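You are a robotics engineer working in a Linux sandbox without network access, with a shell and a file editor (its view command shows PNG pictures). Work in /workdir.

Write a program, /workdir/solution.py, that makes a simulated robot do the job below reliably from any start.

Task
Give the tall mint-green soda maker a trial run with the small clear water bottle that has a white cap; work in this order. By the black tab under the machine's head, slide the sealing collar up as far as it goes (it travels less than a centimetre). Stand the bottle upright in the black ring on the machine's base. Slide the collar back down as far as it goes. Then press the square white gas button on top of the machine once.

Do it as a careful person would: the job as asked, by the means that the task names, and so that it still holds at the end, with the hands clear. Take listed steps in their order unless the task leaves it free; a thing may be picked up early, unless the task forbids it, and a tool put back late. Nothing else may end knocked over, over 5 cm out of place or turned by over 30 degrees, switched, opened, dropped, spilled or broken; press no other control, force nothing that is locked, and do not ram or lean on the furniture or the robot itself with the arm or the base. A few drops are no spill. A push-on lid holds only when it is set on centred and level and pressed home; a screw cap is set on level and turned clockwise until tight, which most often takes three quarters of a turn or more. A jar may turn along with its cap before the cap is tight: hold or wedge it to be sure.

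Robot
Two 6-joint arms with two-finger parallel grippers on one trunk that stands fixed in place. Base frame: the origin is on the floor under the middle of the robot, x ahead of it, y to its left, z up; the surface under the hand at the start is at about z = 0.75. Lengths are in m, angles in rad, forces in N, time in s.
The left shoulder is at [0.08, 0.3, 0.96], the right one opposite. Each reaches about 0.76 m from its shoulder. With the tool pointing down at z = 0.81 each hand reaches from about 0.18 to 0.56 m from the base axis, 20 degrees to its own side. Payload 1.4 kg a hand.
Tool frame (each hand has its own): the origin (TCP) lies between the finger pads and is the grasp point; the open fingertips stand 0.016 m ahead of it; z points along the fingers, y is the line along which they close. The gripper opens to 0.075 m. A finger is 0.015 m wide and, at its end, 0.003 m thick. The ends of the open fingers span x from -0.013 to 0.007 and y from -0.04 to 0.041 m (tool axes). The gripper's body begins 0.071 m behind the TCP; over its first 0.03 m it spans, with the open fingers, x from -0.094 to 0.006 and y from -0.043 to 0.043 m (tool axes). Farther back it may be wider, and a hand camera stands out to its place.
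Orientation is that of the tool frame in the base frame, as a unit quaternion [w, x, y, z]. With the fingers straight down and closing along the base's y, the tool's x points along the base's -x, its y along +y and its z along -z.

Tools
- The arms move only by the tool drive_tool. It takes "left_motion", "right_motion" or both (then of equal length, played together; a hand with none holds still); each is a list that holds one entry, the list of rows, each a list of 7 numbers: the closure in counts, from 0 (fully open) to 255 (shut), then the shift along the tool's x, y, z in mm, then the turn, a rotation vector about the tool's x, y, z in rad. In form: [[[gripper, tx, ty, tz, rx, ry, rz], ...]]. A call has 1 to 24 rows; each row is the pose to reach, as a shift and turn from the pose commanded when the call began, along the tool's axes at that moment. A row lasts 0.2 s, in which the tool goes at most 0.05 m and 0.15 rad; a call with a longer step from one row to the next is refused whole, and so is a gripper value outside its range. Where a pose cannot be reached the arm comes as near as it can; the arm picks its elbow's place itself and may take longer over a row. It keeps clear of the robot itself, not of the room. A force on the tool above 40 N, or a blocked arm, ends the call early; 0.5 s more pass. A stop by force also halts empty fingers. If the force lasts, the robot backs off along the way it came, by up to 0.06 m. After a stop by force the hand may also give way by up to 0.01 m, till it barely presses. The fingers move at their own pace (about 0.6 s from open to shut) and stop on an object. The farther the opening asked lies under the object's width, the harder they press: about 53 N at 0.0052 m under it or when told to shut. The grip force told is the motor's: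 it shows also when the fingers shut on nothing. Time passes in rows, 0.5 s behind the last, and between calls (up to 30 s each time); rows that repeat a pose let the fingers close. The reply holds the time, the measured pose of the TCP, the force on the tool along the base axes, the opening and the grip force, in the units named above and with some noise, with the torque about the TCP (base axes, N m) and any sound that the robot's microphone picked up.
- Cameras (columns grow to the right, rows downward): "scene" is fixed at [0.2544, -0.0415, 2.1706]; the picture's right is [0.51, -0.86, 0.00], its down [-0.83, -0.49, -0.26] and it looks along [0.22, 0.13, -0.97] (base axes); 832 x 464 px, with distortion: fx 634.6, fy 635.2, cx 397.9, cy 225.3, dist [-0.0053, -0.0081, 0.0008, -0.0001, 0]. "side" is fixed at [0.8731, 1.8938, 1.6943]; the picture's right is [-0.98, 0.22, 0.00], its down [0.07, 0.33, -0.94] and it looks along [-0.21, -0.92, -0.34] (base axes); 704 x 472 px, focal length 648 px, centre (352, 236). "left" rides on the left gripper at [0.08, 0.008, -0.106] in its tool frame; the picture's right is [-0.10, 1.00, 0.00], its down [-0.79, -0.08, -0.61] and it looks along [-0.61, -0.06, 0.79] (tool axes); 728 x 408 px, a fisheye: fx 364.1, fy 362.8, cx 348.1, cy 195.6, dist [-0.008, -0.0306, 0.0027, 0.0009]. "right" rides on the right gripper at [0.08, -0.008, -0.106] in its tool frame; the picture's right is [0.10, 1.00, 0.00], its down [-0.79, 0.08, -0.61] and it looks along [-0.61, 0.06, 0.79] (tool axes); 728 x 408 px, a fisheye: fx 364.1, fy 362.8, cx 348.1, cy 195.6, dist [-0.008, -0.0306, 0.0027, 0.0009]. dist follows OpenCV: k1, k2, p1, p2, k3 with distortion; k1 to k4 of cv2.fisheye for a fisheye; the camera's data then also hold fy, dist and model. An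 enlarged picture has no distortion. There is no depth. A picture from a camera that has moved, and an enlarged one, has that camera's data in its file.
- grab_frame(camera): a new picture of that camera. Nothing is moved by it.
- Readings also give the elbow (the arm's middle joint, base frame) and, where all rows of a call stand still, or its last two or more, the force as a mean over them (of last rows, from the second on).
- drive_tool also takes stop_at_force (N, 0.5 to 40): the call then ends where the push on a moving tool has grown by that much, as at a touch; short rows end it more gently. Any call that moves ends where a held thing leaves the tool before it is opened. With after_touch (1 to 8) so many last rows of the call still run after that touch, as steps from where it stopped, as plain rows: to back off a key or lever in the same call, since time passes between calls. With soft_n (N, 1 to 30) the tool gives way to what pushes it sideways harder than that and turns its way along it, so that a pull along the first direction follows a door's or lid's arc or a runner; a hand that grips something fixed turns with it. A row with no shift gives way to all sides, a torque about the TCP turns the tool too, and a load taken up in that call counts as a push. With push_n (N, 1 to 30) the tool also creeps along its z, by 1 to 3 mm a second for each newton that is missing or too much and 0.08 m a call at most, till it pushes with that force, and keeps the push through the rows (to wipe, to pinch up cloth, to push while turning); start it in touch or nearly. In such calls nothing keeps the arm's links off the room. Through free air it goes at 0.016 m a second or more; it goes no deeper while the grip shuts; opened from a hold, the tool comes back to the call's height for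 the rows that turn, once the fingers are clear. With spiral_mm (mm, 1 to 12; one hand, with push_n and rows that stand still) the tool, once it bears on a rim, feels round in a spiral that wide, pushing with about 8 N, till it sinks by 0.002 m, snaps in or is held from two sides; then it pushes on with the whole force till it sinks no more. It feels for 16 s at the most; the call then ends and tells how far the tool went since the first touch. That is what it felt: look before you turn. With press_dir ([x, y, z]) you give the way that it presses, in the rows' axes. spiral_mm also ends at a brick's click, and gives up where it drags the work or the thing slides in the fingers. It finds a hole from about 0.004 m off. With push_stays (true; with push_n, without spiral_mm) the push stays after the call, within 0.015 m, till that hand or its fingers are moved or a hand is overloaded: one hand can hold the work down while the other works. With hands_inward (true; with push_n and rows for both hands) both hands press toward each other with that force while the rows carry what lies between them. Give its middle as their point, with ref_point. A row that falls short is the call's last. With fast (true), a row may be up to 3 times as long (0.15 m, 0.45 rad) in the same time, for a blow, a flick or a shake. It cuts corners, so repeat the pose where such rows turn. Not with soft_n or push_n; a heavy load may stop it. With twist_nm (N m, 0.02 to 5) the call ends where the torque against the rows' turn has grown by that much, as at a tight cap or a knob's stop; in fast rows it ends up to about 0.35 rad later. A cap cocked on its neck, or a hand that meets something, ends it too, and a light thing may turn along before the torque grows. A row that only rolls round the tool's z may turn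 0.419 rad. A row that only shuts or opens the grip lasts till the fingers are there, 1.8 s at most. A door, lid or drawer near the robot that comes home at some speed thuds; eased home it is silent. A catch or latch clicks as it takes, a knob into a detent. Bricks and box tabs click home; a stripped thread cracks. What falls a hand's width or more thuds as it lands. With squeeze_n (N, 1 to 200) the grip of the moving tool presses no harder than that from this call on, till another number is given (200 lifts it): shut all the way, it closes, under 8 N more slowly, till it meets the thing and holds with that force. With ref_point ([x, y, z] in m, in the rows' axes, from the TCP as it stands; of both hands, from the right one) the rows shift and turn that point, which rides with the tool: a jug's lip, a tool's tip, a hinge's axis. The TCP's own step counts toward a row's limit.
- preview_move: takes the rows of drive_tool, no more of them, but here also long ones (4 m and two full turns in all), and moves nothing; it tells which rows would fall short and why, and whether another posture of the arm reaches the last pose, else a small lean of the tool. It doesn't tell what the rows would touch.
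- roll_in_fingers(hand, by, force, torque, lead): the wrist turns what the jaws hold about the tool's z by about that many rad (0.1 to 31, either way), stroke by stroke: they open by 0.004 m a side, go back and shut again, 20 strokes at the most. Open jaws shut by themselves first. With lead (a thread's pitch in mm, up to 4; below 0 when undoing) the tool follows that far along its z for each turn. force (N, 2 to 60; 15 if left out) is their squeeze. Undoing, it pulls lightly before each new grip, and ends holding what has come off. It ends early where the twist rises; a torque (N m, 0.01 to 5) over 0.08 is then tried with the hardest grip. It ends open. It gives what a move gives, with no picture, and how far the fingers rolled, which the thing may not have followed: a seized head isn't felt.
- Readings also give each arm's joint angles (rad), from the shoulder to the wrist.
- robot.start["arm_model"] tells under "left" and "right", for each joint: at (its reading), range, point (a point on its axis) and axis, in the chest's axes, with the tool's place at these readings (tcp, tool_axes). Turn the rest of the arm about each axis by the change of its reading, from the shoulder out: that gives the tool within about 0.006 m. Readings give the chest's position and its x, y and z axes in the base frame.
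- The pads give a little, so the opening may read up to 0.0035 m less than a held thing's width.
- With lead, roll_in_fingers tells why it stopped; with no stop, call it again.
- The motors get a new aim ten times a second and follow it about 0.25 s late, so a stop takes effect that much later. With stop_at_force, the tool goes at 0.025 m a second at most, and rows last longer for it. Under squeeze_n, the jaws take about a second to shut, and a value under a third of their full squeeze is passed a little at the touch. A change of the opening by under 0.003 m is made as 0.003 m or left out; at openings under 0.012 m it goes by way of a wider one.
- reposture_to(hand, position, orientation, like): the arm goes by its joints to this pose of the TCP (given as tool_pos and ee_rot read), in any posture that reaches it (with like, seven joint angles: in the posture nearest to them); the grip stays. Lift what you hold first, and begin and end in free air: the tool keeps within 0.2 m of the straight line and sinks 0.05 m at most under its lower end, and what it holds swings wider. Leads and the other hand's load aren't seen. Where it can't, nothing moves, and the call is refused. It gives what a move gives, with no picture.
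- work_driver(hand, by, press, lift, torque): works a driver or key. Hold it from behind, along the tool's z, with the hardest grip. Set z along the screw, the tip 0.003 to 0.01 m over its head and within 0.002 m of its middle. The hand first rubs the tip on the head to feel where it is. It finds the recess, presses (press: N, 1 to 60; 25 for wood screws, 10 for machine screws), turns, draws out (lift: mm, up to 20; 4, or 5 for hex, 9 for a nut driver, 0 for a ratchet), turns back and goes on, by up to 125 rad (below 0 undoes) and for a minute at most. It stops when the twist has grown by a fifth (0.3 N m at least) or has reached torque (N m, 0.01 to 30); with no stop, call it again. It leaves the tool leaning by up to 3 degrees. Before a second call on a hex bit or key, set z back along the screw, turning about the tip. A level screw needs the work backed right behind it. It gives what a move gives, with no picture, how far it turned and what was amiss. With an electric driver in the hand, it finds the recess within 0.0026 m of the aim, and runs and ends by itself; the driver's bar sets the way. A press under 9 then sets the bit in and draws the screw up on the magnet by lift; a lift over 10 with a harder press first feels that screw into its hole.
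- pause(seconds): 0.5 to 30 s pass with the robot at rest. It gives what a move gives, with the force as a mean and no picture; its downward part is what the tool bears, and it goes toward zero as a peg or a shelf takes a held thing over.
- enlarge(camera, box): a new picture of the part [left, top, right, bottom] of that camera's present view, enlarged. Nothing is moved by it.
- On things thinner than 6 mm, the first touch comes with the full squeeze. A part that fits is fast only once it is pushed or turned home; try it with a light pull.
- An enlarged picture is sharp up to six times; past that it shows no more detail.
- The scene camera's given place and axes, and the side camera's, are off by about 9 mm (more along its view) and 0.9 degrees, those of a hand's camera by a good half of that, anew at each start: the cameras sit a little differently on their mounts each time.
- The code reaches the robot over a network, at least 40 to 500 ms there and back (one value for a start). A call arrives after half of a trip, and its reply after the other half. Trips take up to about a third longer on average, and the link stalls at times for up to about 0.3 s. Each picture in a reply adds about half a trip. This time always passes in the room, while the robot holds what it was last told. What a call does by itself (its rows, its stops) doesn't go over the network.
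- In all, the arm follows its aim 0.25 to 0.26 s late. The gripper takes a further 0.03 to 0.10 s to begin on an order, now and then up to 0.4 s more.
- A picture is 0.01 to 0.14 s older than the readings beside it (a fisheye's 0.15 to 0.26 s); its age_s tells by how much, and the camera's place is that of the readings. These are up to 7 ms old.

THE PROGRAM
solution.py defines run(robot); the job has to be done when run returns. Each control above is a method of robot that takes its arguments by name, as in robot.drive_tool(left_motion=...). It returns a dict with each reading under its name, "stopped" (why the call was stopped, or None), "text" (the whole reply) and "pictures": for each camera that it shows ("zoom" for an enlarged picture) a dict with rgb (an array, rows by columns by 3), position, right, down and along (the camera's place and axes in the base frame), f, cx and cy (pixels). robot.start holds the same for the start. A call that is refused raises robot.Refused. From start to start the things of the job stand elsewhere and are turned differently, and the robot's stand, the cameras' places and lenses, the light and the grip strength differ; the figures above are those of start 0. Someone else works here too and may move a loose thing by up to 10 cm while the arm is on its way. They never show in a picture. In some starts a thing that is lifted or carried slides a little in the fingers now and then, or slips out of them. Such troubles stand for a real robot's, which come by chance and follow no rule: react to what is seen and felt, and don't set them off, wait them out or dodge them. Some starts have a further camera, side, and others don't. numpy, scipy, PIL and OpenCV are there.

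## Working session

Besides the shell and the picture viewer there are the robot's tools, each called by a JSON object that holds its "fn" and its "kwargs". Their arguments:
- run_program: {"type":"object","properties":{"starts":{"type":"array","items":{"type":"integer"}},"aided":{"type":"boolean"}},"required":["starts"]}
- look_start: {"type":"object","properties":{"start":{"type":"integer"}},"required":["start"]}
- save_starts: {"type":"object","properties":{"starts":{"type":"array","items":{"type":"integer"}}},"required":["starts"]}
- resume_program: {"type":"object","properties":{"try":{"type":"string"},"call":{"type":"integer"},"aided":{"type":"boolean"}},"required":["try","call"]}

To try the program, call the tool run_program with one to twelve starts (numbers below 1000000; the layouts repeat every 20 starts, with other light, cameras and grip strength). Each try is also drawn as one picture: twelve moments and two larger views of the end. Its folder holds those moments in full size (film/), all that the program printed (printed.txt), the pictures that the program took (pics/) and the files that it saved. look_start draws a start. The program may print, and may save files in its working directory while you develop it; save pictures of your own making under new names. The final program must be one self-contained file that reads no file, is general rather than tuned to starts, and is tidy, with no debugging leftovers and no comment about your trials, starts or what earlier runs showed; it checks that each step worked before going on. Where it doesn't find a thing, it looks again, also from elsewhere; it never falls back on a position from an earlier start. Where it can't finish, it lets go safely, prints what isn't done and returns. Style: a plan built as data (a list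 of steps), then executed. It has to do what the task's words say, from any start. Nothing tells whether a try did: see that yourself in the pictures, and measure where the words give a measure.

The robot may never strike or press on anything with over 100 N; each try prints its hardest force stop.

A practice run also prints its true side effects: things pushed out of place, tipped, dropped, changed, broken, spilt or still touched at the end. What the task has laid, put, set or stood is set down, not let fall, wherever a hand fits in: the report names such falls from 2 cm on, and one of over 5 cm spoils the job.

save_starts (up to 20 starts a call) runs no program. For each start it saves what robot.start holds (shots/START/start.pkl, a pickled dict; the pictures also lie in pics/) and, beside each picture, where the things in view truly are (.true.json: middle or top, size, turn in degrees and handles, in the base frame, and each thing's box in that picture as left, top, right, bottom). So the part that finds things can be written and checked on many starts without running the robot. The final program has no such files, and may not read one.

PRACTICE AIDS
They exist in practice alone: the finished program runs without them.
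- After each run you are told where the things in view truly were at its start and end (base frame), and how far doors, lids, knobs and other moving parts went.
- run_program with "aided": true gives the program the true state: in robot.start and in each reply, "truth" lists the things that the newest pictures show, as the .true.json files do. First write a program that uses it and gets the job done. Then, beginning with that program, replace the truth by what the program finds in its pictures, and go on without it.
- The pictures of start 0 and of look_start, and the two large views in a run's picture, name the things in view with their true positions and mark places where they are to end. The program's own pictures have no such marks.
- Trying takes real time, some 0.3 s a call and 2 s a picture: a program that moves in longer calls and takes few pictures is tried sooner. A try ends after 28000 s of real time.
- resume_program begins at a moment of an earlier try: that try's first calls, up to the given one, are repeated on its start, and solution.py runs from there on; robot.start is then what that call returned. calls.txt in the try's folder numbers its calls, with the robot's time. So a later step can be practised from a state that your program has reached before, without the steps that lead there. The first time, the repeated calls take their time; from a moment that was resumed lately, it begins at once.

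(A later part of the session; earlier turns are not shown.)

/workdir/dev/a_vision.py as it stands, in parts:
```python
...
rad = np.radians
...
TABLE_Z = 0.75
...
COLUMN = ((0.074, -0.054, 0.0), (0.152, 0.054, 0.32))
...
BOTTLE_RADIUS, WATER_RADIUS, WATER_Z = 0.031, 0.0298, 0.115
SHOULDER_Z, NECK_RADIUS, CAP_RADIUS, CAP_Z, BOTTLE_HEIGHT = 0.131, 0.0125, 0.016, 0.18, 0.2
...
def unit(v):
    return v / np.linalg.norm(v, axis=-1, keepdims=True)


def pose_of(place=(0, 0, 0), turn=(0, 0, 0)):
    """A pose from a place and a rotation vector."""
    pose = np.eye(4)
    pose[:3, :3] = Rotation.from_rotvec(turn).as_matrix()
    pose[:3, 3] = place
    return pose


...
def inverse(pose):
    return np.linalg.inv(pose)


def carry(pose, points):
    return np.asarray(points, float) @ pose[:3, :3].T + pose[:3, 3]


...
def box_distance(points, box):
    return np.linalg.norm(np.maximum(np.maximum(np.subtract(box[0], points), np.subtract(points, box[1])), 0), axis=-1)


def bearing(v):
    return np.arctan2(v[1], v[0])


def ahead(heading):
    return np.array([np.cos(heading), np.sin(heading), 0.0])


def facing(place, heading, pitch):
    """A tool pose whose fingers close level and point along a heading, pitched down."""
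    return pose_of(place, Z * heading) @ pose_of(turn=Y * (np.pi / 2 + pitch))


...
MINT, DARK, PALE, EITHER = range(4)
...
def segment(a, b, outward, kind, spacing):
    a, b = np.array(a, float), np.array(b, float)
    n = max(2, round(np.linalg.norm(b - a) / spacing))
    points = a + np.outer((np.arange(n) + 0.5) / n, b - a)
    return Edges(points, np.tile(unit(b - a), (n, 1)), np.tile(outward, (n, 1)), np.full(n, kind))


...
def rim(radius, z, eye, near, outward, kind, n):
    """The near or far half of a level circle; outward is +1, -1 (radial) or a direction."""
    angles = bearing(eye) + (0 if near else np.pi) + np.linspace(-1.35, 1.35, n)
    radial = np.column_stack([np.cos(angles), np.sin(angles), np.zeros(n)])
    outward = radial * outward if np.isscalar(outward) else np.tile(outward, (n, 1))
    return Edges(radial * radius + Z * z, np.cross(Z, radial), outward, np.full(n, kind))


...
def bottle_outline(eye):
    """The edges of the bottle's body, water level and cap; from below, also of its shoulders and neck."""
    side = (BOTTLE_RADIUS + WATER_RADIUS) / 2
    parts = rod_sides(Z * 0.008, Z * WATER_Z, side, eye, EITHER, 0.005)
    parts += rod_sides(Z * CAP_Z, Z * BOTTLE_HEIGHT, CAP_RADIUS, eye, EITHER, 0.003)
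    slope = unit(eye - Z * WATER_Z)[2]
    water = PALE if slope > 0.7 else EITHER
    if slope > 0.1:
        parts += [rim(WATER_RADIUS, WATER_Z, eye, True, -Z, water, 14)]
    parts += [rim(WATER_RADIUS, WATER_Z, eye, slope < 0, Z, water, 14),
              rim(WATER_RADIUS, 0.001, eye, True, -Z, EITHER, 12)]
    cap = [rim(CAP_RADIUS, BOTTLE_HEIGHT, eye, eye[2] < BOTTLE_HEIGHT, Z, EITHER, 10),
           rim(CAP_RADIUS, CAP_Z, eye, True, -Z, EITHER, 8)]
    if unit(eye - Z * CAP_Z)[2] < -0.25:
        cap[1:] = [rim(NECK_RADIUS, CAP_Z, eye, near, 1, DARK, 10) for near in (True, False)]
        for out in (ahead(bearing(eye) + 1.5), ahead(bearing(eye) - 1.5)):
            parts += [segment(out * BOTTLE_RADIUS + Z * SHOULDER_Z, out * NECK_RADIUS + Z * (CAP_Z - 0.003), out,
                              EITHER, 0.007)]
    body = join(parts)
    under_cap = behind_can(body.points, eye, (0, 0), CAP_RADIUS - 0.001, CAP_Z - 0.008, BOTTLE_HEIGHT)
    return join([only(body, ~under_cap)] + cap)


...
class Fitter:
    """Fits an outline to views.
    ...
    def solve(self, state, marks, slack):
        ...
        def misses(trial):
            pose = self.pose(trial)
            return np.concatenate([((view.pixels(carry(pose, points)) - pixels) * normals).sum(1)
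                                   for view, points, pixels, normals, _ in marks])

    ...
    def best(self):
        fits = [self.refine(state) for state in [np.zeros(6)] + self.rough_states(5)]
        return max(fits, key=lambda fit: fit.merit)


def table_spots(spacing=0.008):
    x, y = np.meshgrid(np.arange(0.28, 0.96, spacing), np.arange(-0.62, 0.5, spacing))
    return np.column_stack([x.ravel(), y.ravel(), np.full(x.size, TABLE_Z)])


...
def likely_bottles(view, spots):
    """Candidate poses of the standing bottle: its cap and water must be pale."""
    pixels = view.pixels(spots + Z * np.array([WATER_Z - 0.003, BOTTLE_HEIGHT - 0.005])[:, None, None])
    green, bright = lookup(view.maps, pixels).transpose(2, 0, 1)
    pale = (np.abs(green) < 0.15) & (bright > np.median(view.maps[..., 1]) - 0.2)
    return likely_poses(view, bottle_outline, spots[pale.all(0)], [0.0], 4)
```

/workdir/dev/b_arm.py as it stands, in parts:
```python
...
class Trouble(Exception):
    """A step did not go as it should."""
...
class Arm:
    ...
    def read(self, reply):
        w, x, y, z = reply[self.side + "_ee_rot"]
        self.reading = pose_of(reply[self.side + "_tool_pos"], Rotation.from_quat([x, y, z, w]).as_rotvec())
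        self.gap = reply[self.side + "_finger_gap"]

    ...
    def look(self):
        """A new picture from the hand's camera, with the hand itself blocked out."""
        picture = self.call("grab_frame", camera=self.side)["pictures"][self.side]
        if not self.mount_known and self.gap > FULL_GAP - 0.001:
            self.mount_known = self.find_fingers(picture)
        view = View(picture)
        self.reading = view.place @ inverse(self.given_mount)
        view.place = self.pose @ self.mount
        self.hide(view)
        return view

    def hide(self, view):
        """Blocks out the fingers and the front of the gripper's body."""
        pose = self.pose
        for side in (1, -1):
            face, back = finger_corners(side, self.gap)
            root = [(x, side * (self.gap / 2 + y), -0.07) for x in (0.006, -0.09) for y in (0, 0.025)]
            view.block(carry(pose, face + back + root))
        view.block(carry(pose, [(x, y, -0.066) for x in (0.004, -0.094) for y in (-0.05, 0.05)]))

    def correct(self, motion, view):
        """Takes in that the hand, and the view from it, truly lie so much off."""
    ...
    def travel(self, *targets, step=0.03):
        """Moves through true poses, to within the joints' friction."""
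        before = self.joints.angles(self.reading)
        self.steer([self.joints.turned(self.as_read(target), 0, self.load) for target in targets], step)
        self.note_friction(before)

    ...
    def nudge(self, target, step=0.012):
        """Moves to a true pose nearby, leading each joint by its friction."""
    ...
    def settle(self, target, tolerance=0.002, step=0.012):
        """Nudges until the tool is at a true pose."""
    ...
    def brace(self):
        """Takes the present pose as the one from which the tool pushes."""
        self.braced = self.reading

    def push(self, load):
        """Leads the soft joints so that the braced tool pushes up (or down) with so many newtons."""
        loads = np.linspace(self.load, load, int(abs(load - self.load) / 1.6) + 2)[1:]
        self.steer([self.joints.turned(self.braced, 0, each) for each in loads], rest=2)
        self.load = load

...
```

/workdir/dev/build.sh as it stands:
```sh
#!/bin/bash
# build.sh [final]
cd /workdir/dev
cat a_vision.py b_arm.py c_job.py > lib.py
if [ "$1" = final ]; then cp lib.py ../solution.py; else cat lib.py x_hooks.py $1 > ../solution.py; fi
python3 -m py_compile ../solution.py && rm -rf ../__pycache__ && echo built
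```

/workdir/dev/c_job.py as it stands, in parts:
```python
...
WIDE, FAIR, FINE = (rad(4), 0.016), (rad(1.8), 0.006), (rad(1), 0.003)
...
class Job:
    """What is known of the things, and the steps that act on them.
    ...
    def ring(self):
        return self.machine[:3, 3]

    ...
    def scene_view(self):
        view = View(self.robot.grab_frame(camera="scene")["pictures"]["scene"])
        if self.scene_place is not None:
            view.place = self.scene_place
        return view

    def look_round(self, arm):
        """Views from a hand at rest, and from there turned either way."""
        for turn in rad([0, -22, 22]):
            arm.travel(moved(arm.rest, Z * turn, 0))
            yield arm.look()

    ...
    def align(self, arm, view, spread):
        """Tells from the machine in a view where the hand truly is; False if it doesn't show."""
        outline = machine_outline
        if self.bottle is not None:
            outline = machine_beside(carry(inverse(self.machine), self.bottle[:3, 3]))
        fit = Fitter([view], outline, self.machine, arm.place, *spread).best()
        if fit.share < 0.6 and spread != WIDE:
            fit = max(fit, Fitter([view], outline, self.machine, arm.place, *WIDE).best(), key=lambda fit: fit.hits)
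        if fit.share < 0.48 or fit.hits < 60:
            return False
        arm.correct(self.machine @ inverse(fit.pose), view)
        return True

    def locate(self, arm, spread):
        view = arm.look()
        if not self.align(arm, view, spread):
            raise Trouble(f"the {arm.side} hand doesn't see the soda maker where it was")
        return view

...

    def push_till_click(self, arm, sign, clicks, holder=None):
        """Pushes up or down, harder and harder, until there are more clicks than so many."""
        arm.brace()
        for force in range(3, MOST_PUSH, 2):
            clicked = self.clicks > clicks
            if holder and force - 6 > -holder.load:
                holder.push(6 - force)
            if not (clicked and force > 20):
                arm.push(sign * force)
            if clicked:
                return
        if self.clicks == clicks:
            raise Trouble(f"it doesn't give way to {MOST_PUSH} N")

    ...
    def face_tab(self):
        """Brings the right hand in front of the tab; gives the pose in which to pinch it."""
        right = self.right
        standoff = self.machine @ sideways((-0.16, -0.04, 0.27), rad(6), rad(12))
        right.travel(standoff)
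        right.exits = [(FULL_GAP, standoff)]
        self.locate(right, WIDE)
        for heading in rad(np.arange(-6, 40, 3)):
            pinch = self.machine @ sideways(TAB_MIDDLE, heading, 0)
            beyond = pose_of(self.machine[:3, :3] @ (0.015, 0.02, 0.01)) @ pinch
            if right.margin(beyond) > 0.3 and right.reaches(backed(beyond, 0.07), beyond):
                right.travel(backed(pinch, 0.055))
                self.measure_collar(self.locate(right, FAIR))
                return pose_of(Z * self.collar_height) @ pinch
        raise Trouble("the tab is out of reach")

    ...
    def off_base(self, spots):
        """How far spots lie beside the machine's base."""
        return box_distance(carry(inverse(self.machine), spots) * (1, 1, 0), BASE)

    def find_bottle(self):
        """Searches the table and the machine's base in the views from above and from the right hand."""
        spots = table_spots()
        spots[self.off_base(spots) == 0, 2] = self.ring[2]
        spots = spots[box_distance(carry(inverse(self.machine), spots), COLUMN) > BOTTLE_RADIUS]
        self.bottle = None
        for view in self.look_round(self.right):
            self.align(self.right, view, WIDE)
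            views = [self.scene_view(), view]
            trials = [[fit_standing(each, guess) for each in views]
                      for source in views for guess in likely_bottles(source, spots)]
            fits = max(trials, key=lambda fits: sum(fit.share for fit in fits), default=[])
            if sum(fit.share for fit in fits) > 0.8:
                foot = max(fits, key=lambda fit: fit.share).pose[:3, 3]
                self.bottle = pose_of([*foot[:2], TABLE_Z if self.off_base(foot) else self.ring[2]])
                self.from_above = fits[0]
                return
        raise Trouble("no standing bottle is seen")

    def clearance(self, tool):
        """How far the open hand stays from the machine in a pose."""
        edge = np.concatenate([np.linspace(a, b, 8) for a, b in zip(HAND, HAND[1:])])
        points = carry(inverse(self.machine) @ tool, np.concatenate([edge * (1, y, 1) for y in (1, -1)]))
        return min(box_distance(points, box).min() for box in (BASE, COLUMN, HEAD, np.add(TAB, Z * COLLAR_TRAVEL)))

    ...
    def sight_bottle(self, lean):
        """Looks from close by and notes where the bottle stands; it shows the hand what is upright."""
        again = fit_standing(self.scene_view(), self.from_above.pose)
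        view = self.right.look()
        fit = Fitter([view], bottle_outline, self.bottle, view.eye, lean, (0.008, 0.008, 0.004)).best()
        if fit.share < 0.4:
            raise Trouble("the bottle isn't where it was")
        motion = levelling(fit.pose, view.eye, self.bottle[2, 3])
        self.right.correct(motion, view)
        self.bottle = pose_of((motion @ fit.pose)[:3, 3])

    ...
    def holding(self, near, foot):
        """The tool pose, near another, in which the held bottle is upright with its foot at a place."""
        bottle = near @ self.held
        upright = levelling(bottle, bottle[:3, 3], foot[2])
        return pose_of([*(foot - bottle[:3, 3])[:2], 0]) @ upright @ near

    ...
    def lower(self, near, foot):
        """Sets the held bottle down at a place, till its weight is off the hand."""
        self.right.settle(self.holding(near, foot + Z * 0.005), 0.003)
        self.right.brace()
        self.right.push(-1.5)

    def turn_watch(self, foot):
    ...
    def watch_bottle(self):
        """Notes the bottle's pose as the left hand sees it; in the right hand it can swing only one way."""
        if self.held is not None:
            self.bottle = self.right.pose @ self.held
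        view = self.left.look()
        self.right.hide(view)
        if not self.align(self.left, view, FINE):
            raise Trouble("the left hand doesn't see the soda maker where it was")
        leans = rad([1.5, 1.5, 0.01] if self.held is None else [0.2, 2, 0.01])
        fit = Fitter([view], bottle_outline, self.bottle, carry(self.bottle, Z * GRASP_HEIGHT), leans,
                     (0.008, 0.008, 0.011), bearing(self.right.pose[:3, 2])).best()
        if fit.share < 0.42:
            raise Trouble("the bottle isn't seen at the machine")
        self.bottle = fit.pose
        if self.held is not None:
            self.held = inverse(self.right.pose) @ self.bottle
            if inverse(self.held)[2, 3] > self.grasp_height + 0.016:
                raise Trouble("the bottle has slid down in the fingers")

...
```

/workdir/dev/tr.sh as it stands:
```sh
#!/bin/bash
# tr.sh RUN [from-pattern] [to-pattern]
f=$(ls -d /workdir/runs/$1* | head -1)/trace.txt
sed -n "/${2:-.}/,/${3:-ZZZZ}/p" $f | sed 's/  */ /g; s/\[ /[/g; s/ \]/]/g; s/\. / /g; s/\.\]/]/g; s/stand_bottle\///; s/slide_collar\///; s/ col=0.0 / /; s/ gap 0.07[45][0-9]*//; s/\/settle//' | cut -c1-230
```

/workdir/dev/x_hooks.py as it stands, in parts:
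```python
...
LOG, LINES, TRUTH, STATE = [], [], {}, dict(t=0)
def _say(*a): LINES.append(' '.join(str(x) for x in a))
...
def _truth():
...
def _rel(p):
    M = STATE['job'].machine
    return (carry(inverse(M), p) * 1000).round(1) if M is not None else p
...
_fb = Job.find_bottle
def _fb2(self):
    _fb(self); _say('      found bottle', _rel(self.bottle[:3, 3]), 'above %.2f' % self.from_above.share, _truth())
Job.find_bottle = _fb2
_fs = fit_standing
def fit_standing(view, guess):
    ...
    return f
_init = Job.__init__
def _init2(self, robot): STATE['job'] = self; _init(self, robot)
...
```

```bash
cd /workdir/dev && python3 - <<'E'
def rep(a,b):
    global s
    assert s.count(a)==1,(s.count(a),a)
    s=s.replace(a,b)
s=open('a_vision.py').read()
rep('''    if unit(eye - Z * CAP_Z)[2] < -0.25:
        cap[1:] = [rim(NECK_RADIUS, CAP_Z, eye, near, 1, DARK, 10) for near in (True, False)]
        for out in (ahead(bearing(eye) + 1.5), ahead(bearing(eye) - 1.5)):
            parts += [segment(out * BOTTLE_RADIUS + Z * SHOULDER_Z, out * NECK_RADIUS + Z * (CAP_Z - 0.003), out,
                              EITHER, 0.007)]
''','''    if unit(eye - Z * CAP_Z)[2] < -0.25:
        cap[1:] = [rim(NECK_RADIUS, CAP_Z, eye, near, 1, DARK, 10) for near in (True, False)]
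    if slope < 0.25:
        parts += [segment(out * BOTTLE_RADIUS + Z * SHOULDER_Z, out * NECK_RADIUS + Z * (CAP_Z - 0.003), out, EITHER,
                          0.005) for out in (ahead(bearing(eye) + 1.5), ahead(bearing(eye) - 1.5))]
''')
rep('''"""The edges of the bottle's body, water level and cap; from below, also of its shoulders and neck."""''','''"""The edges of the bottle's body, water level and cap; from low down, also of its shoulders and neck."""''')
open('a_vision.py','w').write(s)

s=open('b_arm.py').read()
rep('''        view.place = self.pose @ self.mount
        self.hide(view)
        return view

    def hide(self, view):
        """Blocks out the fingers and the front of the gripper's body."""
        pose = self.pose
''','''        pose = self.pose
        view.place = pose @ self.mount
''')
rep('''for y in (-0.05, 0.05)]))
''','''for y in (-0.05, 0.05)]))
        return view
''')
open('b_arm.py','w').write(s)

s=open('c_job.py').read()
rep('''        view = self.left.look()
        self.right.hide(view)
        if not self.align(self.left, view, FINE):
            raise Trouble("the left hand doesn't see the soda maker where it was")
        leans =''','''        view = self.locate(self.left, FINE)
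        leans =''')
rep("(0.008, 0.008, 0.011), bearing","0.009, bearing")
rep("if fit.share < 0.42:\n            raise Trouble(\"the bottle isn't seen at the machine\")","if fit.share < 0.38:\n            raise Trouble(\"the bottle isn't seen at the machine\")")
rep('''            fit = max(fit, Fitter([view], outline, self.machine, arm.place, *WIDE).best(), key=lambda fit: fit.hits)
''','''            farther = Fitter([view], outline, self.machine, arm.place, *WIDE).best()
            fit = farther if farther.hits > 1.2 * fit.hits else fit
''')
i=s.index('    def find_bottle(self):'); j=s.index('    def clearance(')
s=s[:i]+'''    def standing_room(self):
        """The spots on the table and on the machine's base at which the bottle could stand."""
        spots = table_spots()
        spots[self.off_base(spots) == 0, 2] = self.ring[2]
        return spots[box_distance(carry(inverse(self.machine), spots), COLUMN) > BOTTLE_RADIUS]

    def find_bottle(self):
        """Searches the views from above and from the right hand, which first takes its bearings."""
        right, self.bottle = self.right, None
        place = right.rest[:3, 3]
        right.travel(facing(place, bearing(carry(self.machine, 0.03 * X) - place), rad(50)))
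        self.locate(right, WIDE)
        for view in self.look_round(right):
            self.align(right, view, FINE)
            views = [self.scene_view(), view]
            trials = [[fit_standing(each, guess) for each in views]
                      for source in views for guess in likely_bottles(source, self.standing_room())]
            fits = max(trials, key=lambda fits: sum(fit.share for fit in fits), default=[])
            if sum(fit.share for fit in fits) > 0.8:
                foot = max(fits, key=lambda fit: fit.share).pose[:3, 3]
                self.bottle = pose_of([*foot[:2], TABLE_Z if self.off_base(foot) else self.ring[2]])
                self.from_above = fits[0].pose
                return
        raise Trouble("no standing bottle is seen")

    def bottle_moved(self):
        """Whether the view from above shows the bottle elsewhere than it did."""
        view, spots, was = self.scene_view(), self.standing_room(), self.from_above[:3, 3]
        guesses = likely_bottles(view, spots[np.linalg.norm(spots - was, axis=1) < 0.14])
        fit = max((fit_standing(view, guess) for guess in [self.from_above] + guesses), key=lambda fit: fit.share)
        return fit.share > 0.48 and np.linalg.norm(fit.pose[:3, 3] - was) > 0.012

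'''+s[j:]
rep('''        again = fit_standing(self.scene_view(), self.from_above.pose)
''','''        if self.bottle_moved():
            raise Trouble("the bottle has been moved")
''')
rep("if fit.share < 0.4:\n            raise Trouble(\"the bottle isn't where it was\")","if fit.share < 0.38:\n            raise Trouble(\"the bottle isn't where it was\")")
rep('''        self.right.settle(self.holding(near, foot + Z * 0.005), 0.003)
        self.right.brace()
        self.right.push(-1.5)
''','''        right = self.right
        right.settle(self.holding(near, foot + Z * 0.006), 0.003)
        right.nudge(self.holding(near, foot - Z * 0.004), 0.004)
        right.brace()
        right.push(-1)
''')
open('c_job.py','w').write(s)

s=open('x_hooks.py').read()
i=s.index('_fs = fit_standing'); j=s.index('_init = Job.__init__')
s=s[:i]+'''_fs, _FITS = fit_standing, []
def fit_standing(view, guess):
    f = _fs(view, guess); _FITS.append(f); return f
_bm = Job.bottle_moved
def _bm2(self):
    del _FITS[:]; r = _bm(self)
    _say('    above', len(LOG) - 1, r, [(round(float(f.share), 2), round(1000 * float(np.linalg.norm(f.pose[:3, 3] - self.from_above[:3, 3])))) for f in _FITS]); return r
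Job.bottle_moved = _bm2
'''+s[j:]
rep("""    _fb(self); _say('      found bottle', _rel(self.bottle[:3, 3]), 'above %.2f' % self.from_above.share, _truth())""",
"""    del _FITS[:]
    try: _fb(self); _say('      found bottle', _rel(self.bottle[:3, 3]), _truth())
    finally: _say('      candidates', [(round(float(a.share), 2), round(float(b.share), 2)) for a, b in zip(_FITS[::2], _FITS[1::2])])""")
open('x_hooks.py','w').write(s)
E
./build.sh; ./tr.sh 014_start10 "." "Done: slide the collar up" | grep -v "^ correct" | sed 's/ B=.*//; s/push_till_click//' | cut -c1-150 | tail -62
```

```text
built
 view 29 l bring_to/watch_bottle machine share 0.81 hits 109 
 view 29 l bring_to/watch_bottle bottle share 0.58 hits 32 mid [2.1 -5.1 9] foot [1.8 -5.4 9] lean 0.2 M=[0.598 0.129 0.764]
#222 260 r bring_to nudge [-2.1 24 113.1] miss [-0 -1 -3.9] 0.2 drag [5 -19 -20 7 4 6] F [0 -1 -8] gap 0.0587 M=[0.598 0.129 0.764]
#224 262 r bring_to nudge [-2.3 24 116.4] miss [-0.2 -1 -0.5] 0.3 drag [6 -18 -24 7 6 3] F [0 -0 -9] gap 0.0587 M=[0.598 0.129 0.764]
 view 30 l bring_to/watch_bottle machine share 0.81 hits 108 
 view 30 l bring_to/watch_bottle bottle share 0.61 hits 32 mid [-2.3 2.6 19.1] foot [-2.8 2.4 19.1] lean 0.3 M=[0.598 0.129 0.764]
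#227 265 r lower nudge [-2 20.2 99.7] miss [-2 -1.2 -2.6] 0.3 drag [-4 17 0 3 -4 -6] F [2 2 -3] gap 0.0587 M=[0.598 0.129 0.764]
#229 267 r lower nudge [-1 20.1 99.1] miss [-1 -1.3 -3.3] 0.3 drag [-4 18 -21 12 -6 -7] F [-5 -3 -4] gap 0.0587 M=[0.598 0.129 0.764]
#231 268 r lower nudge [0.9 21.6 103.1] miss [1 0.2 0.7] 0.3 drag [-3 14 -11 5 -1 -3] F [-10 -5 -2] gap 0.0587 M=[0.598 0.129 0.764]
#233 271 r lower push [-2.4 20.4 95.5] load -1.5 rise -7.5 F [1 1 2] gap 0.0587 M=[0.598 0.129 0.764]
 view 31 l watch_bottle machine share 0.81 hits 109 
 view 31 l watch_bottle bottle share 0.69 hits 37 mid [-0.9 -3.2 -0.8] foot [-2.2 -3.9 -0.8] lean 0.8 M=[0.598 0.129 0.764]
#236 273 r let_go/leave push [-3 21.4 96.1] load 0.0 rise 0.6 F [-2 -2 -0] gap 0.0587 M=[0.598 0.129 0.764]
#238 276 r let_go/leave grip [-3.1 21.6 96.2] F [0 -0 -0] M=[0.598 0.129 0.764]
#240 278 r let_go/leave nudge [-38.3 -42.3 91.9] miss [-1.5 -1.7 -3.6] 0.9 drag [-4 -10 5 -14 -8 -4] F [4 3 -2] M=[0.598 0.129 0.764]
#242 281 r let_go/leave nudge [-61.2 -83.6 123.7] miss [0.2 0.5 -1.8] 0.4 drag [-5 -14 14 -24 -9 -3] F [5 3 -2] M=[0.598 0.129 0.764]
#244 285 r let_go/leave travel [-264.3 -415 272.2] miss [-0.2 1.6 -3.8] 0.8 drag [1 -4 -11 6 10 -3] F [0 0 -2] M=[0.598 0.129 0.764]
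 view 32 l stands_in_ring/watch_bottle machine share 0.82 hits 112 
 view 32 l stands_in_ring/watch_bottle bottle share 0.61 hits 70 mid [-1.9 -2.9 -1.2] foot [-2.5 -3.3 -1.2] lean 0.4 M=[0.598 0.129 0.764]
#247 289 l withdraw/leave travel [-271.6 182.5 277.9] miss [3.5 -0.9 1.9] 1.1 drag [-2 -4 6 8 7 10] F [2 0 1] M=[0.598 0.129 0.764]
>>> Done: stand the bottle in the ring
#249 293 r face_tab travel [-161.5 -43.2 272.3] miss [-1.5 -3.2 2.3] 0.3 drag [1 18 -14 -10 5 -2] F [-2 -5 -0] M=[0.598 0.129 0.764]
 view 33 r face_tab/locate machine share 0.73 hits 161 
#253 297 r face_tab travel [-117.5 1.8 244.1] miss [-2.6 -1 5.1] 0.4 drag [-3 22 -21 -2 3 2] F [-4 -7 2] M=[0.598 0.129 0.764]
 view 34 r face_tab/locate machine share 0.73 hits 153 
 collar 7.2 M=[0.598 0.129 0.764]
#256 301 r slide_collar grip [-118.9 0.3 242.2] F [-1 -2 2] gap 0.0336 M=[0.598 0.129 0.764]
#258 303 r settle nudge [-100.9 2.6 246.5] miss [-0.9 0.5 0.3] 0.3 drag [-5 24 -16 -6 -4 -8] F [-4 -6 0] gap 0.0336 M=[0.598 0.129 0.764]
#260 305 r settle nudge [-59.4 -0.5 242.9] miss [0.6 -0.5 -3.3] 0.6 drag [-4 19 -15 2 -5 -5] F [-4 -8 1] gap 0.0336 M=[0.598 0.129 0.764]
#262 308 r slide_collar grip [-58.5 0.6 247.3] F [-2 -2 1] gap 0.0055 col=0.6 M=[0.598 0.129 0.764]
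#264 310 r  push [-59.3 1.3 246.6] load -3.0 rise -0.7 F [-1 -2 4] gap 0.0055 col=0.5 M=[0.598 0.129 0.764]
#266 313 r  push [-59 1.3 245.7] load -5.0 rise -1.6 F [-1 -2 4] gap 0.0055 col=0.6 M=[0.598 0.129 0.764]
#268 315 r  push [-58.8 1.3 245.2] load -7.0 rise -2.1 F [3 2 5] gap 0.0055 col=0.6 M=[0.598 0.129 0.764]
#270 317 r  push [-59 1.6 244.5] load -9.0 rise -2.8 F [0 2 8] gap 0.0055 col=0.6 M=[0.598 0.129 0.764]
 !! drive_tool ['heard: click']
#272 319 r  push [-59.4 2 237.8] load -11.0 rise -9.6 F [3 4 12] gap 0.0055 col=7.5 M=[0.598 0.129 0.764]
#274 321 r  push [-59.4 2 236.7] load -13.0 rise -10.7 F [1 1 11] gap 0.0055 col=7.5 M=[0.598 0.129 0.764]
#276 324 r slide_collar push [-59.2 1.1 240.7] load 0.0 rise 4.0 F [2 4 0] gap 0.0055 col=7.5 M=[0.598 0.129 0.764]
#278 327 r slide_collar grip [-59.3 1.2 240.8] F [0 0 1] gap 0.0297 col=7.5 M=[0.598 0.129 0.764]
#280 329 r slide_collar nudge [-113.5 3.8 237.4] miss [0.6 0.1 -3.3] 0.8 drag [4 -18 16 -25 4 -6] F [4 6 -3] gap 0.0297 col=7.5 M=[0.598 0.129 0.764]
#282 332 r slide_collar grip [-112.9 3.9 236.3] F [0 -2 -0] col=7.5 M=[0.598 0.129 0.764]
 view 35 r locate machine share 0.74 hits 151 
 collar -0.4 col=7.5 M=[0.598 0.129 0.764]
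#285 336 r withdraw/leave nudge [-162.1 -42.8 268.9] miss [-2.2 -2.8 -1.1] 0.6 drag [4 -12 5 10 -5 2] F [3 4 -1] col=7.5 M=[0.598 0.129 0.764]
#287 340 r withdraw/leave travel [-265.3 -418.5 274.4] miss [-1.2 -1.9 -1.6] 0.3 drag [6 4 -9 2 -2 4] F [-2 0 -3] col=7.5 M=[0.598 0.129 0.764]
>>> Done: slide the collar down
#289 344 l press_button travel [-95.2 59.1 378.9] miss [-2.7 1.1 -2.1] 0.4 drag [5 7 -12 0 9 8] F [-2 -0 -1] col=7.5 M=[0.598 0.129 0.764]
 view 36 l press_button/locate machine share 0.65 hits 150 
#292 350 l press_button grip [-92.5 59.7 383] F [-5 0 -2] gap 0.0 col=7.5 M=[0.598 0.129 0.764]
#294 353 l press_button nudge [-31.8 22.6 372.4] miss [0.1 -0.4 1.4] 0.3 drag [2 8 -9 -7 1 9] F [-5 1 -2] gap 0.0 col=7.5 M=[0.598 0.129 0.764]
 view 37 l press_button/locate machine share 0.65 hits 150 
#297 355 l press_button nudge [-7.4 7.3 361.1] miss [-1.6 -0.7 0.1] 0.3 drag [1 11 -12 -13 5 6] F [-5 1 -2] gap 0.0 col=7.5 M=[0.598 0.129 0.764]
#299 358 l press_button nudge [-5.1 8.6 339.9] miss [0.8 0.6 -1.1] 0.3 drag [-1 11 0 0 3 3] F [1 -1 2] gap 0.0 col=7.5 M=[0.598 0.129 0.764]
 !! drive_tool ['heard: click']
#301 360 l press_button/ push [-7.4 10.5 331.2] load -3.0 rise -8.5 F [0 0 3] gap 0.0 col=7.5 btn=2.4 M=[0.598 0.129 0.764]
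#303 362 l press_button/ push [-7.4 10.4 328.6] load -5.0 rise -11.1 F [-1 -0 3] gap 0.0 col=7.5 btn=4.0 M=[0.598 0.129 0.764]
#305 364 l withdraw/leave push [-6.7 9.1 331.8] load 0.0 rise 3.2 F [0 0 0] gap 0.0 col=7.5 btn=1.9 M=[0.598 0.129 0.764]
#307 366 l withdraw/leave nudge [-14.4 11.2 364.4] miss [0.1 -1.8 -6.6] 0.9 drag [-7 -14 -9 8 -12 -3] F [0 -1 -2] gap 0.0 col=7.5 M=[0.598 0.129 0.764
#309 369 l withdraw/leave travel [-141.7 87 373.3] miss [2.7 -1 2.3] 0.7 drag [-6 -2 2 16 -9 -10] F [2 -1 2] gap 0.0 col=7.5 M=[0.598 0.129 0.764]
#311 373 l withdraw/leave travel [-271.9 183.5 278.1] miss [3.3 0.1 2.1] 0.4 drag [2 -13 17 -3 6 -2] F [4 2 3] gap 0.0 col=7.5 M=[0.598 0.129 0.764]
#313 376 l withdraw/leave grip [-273.6 183.9 277.6] F [3 0 2] col=7.5 M=[0.598 0.129 0.764]
>>> Done: press the gas button
```

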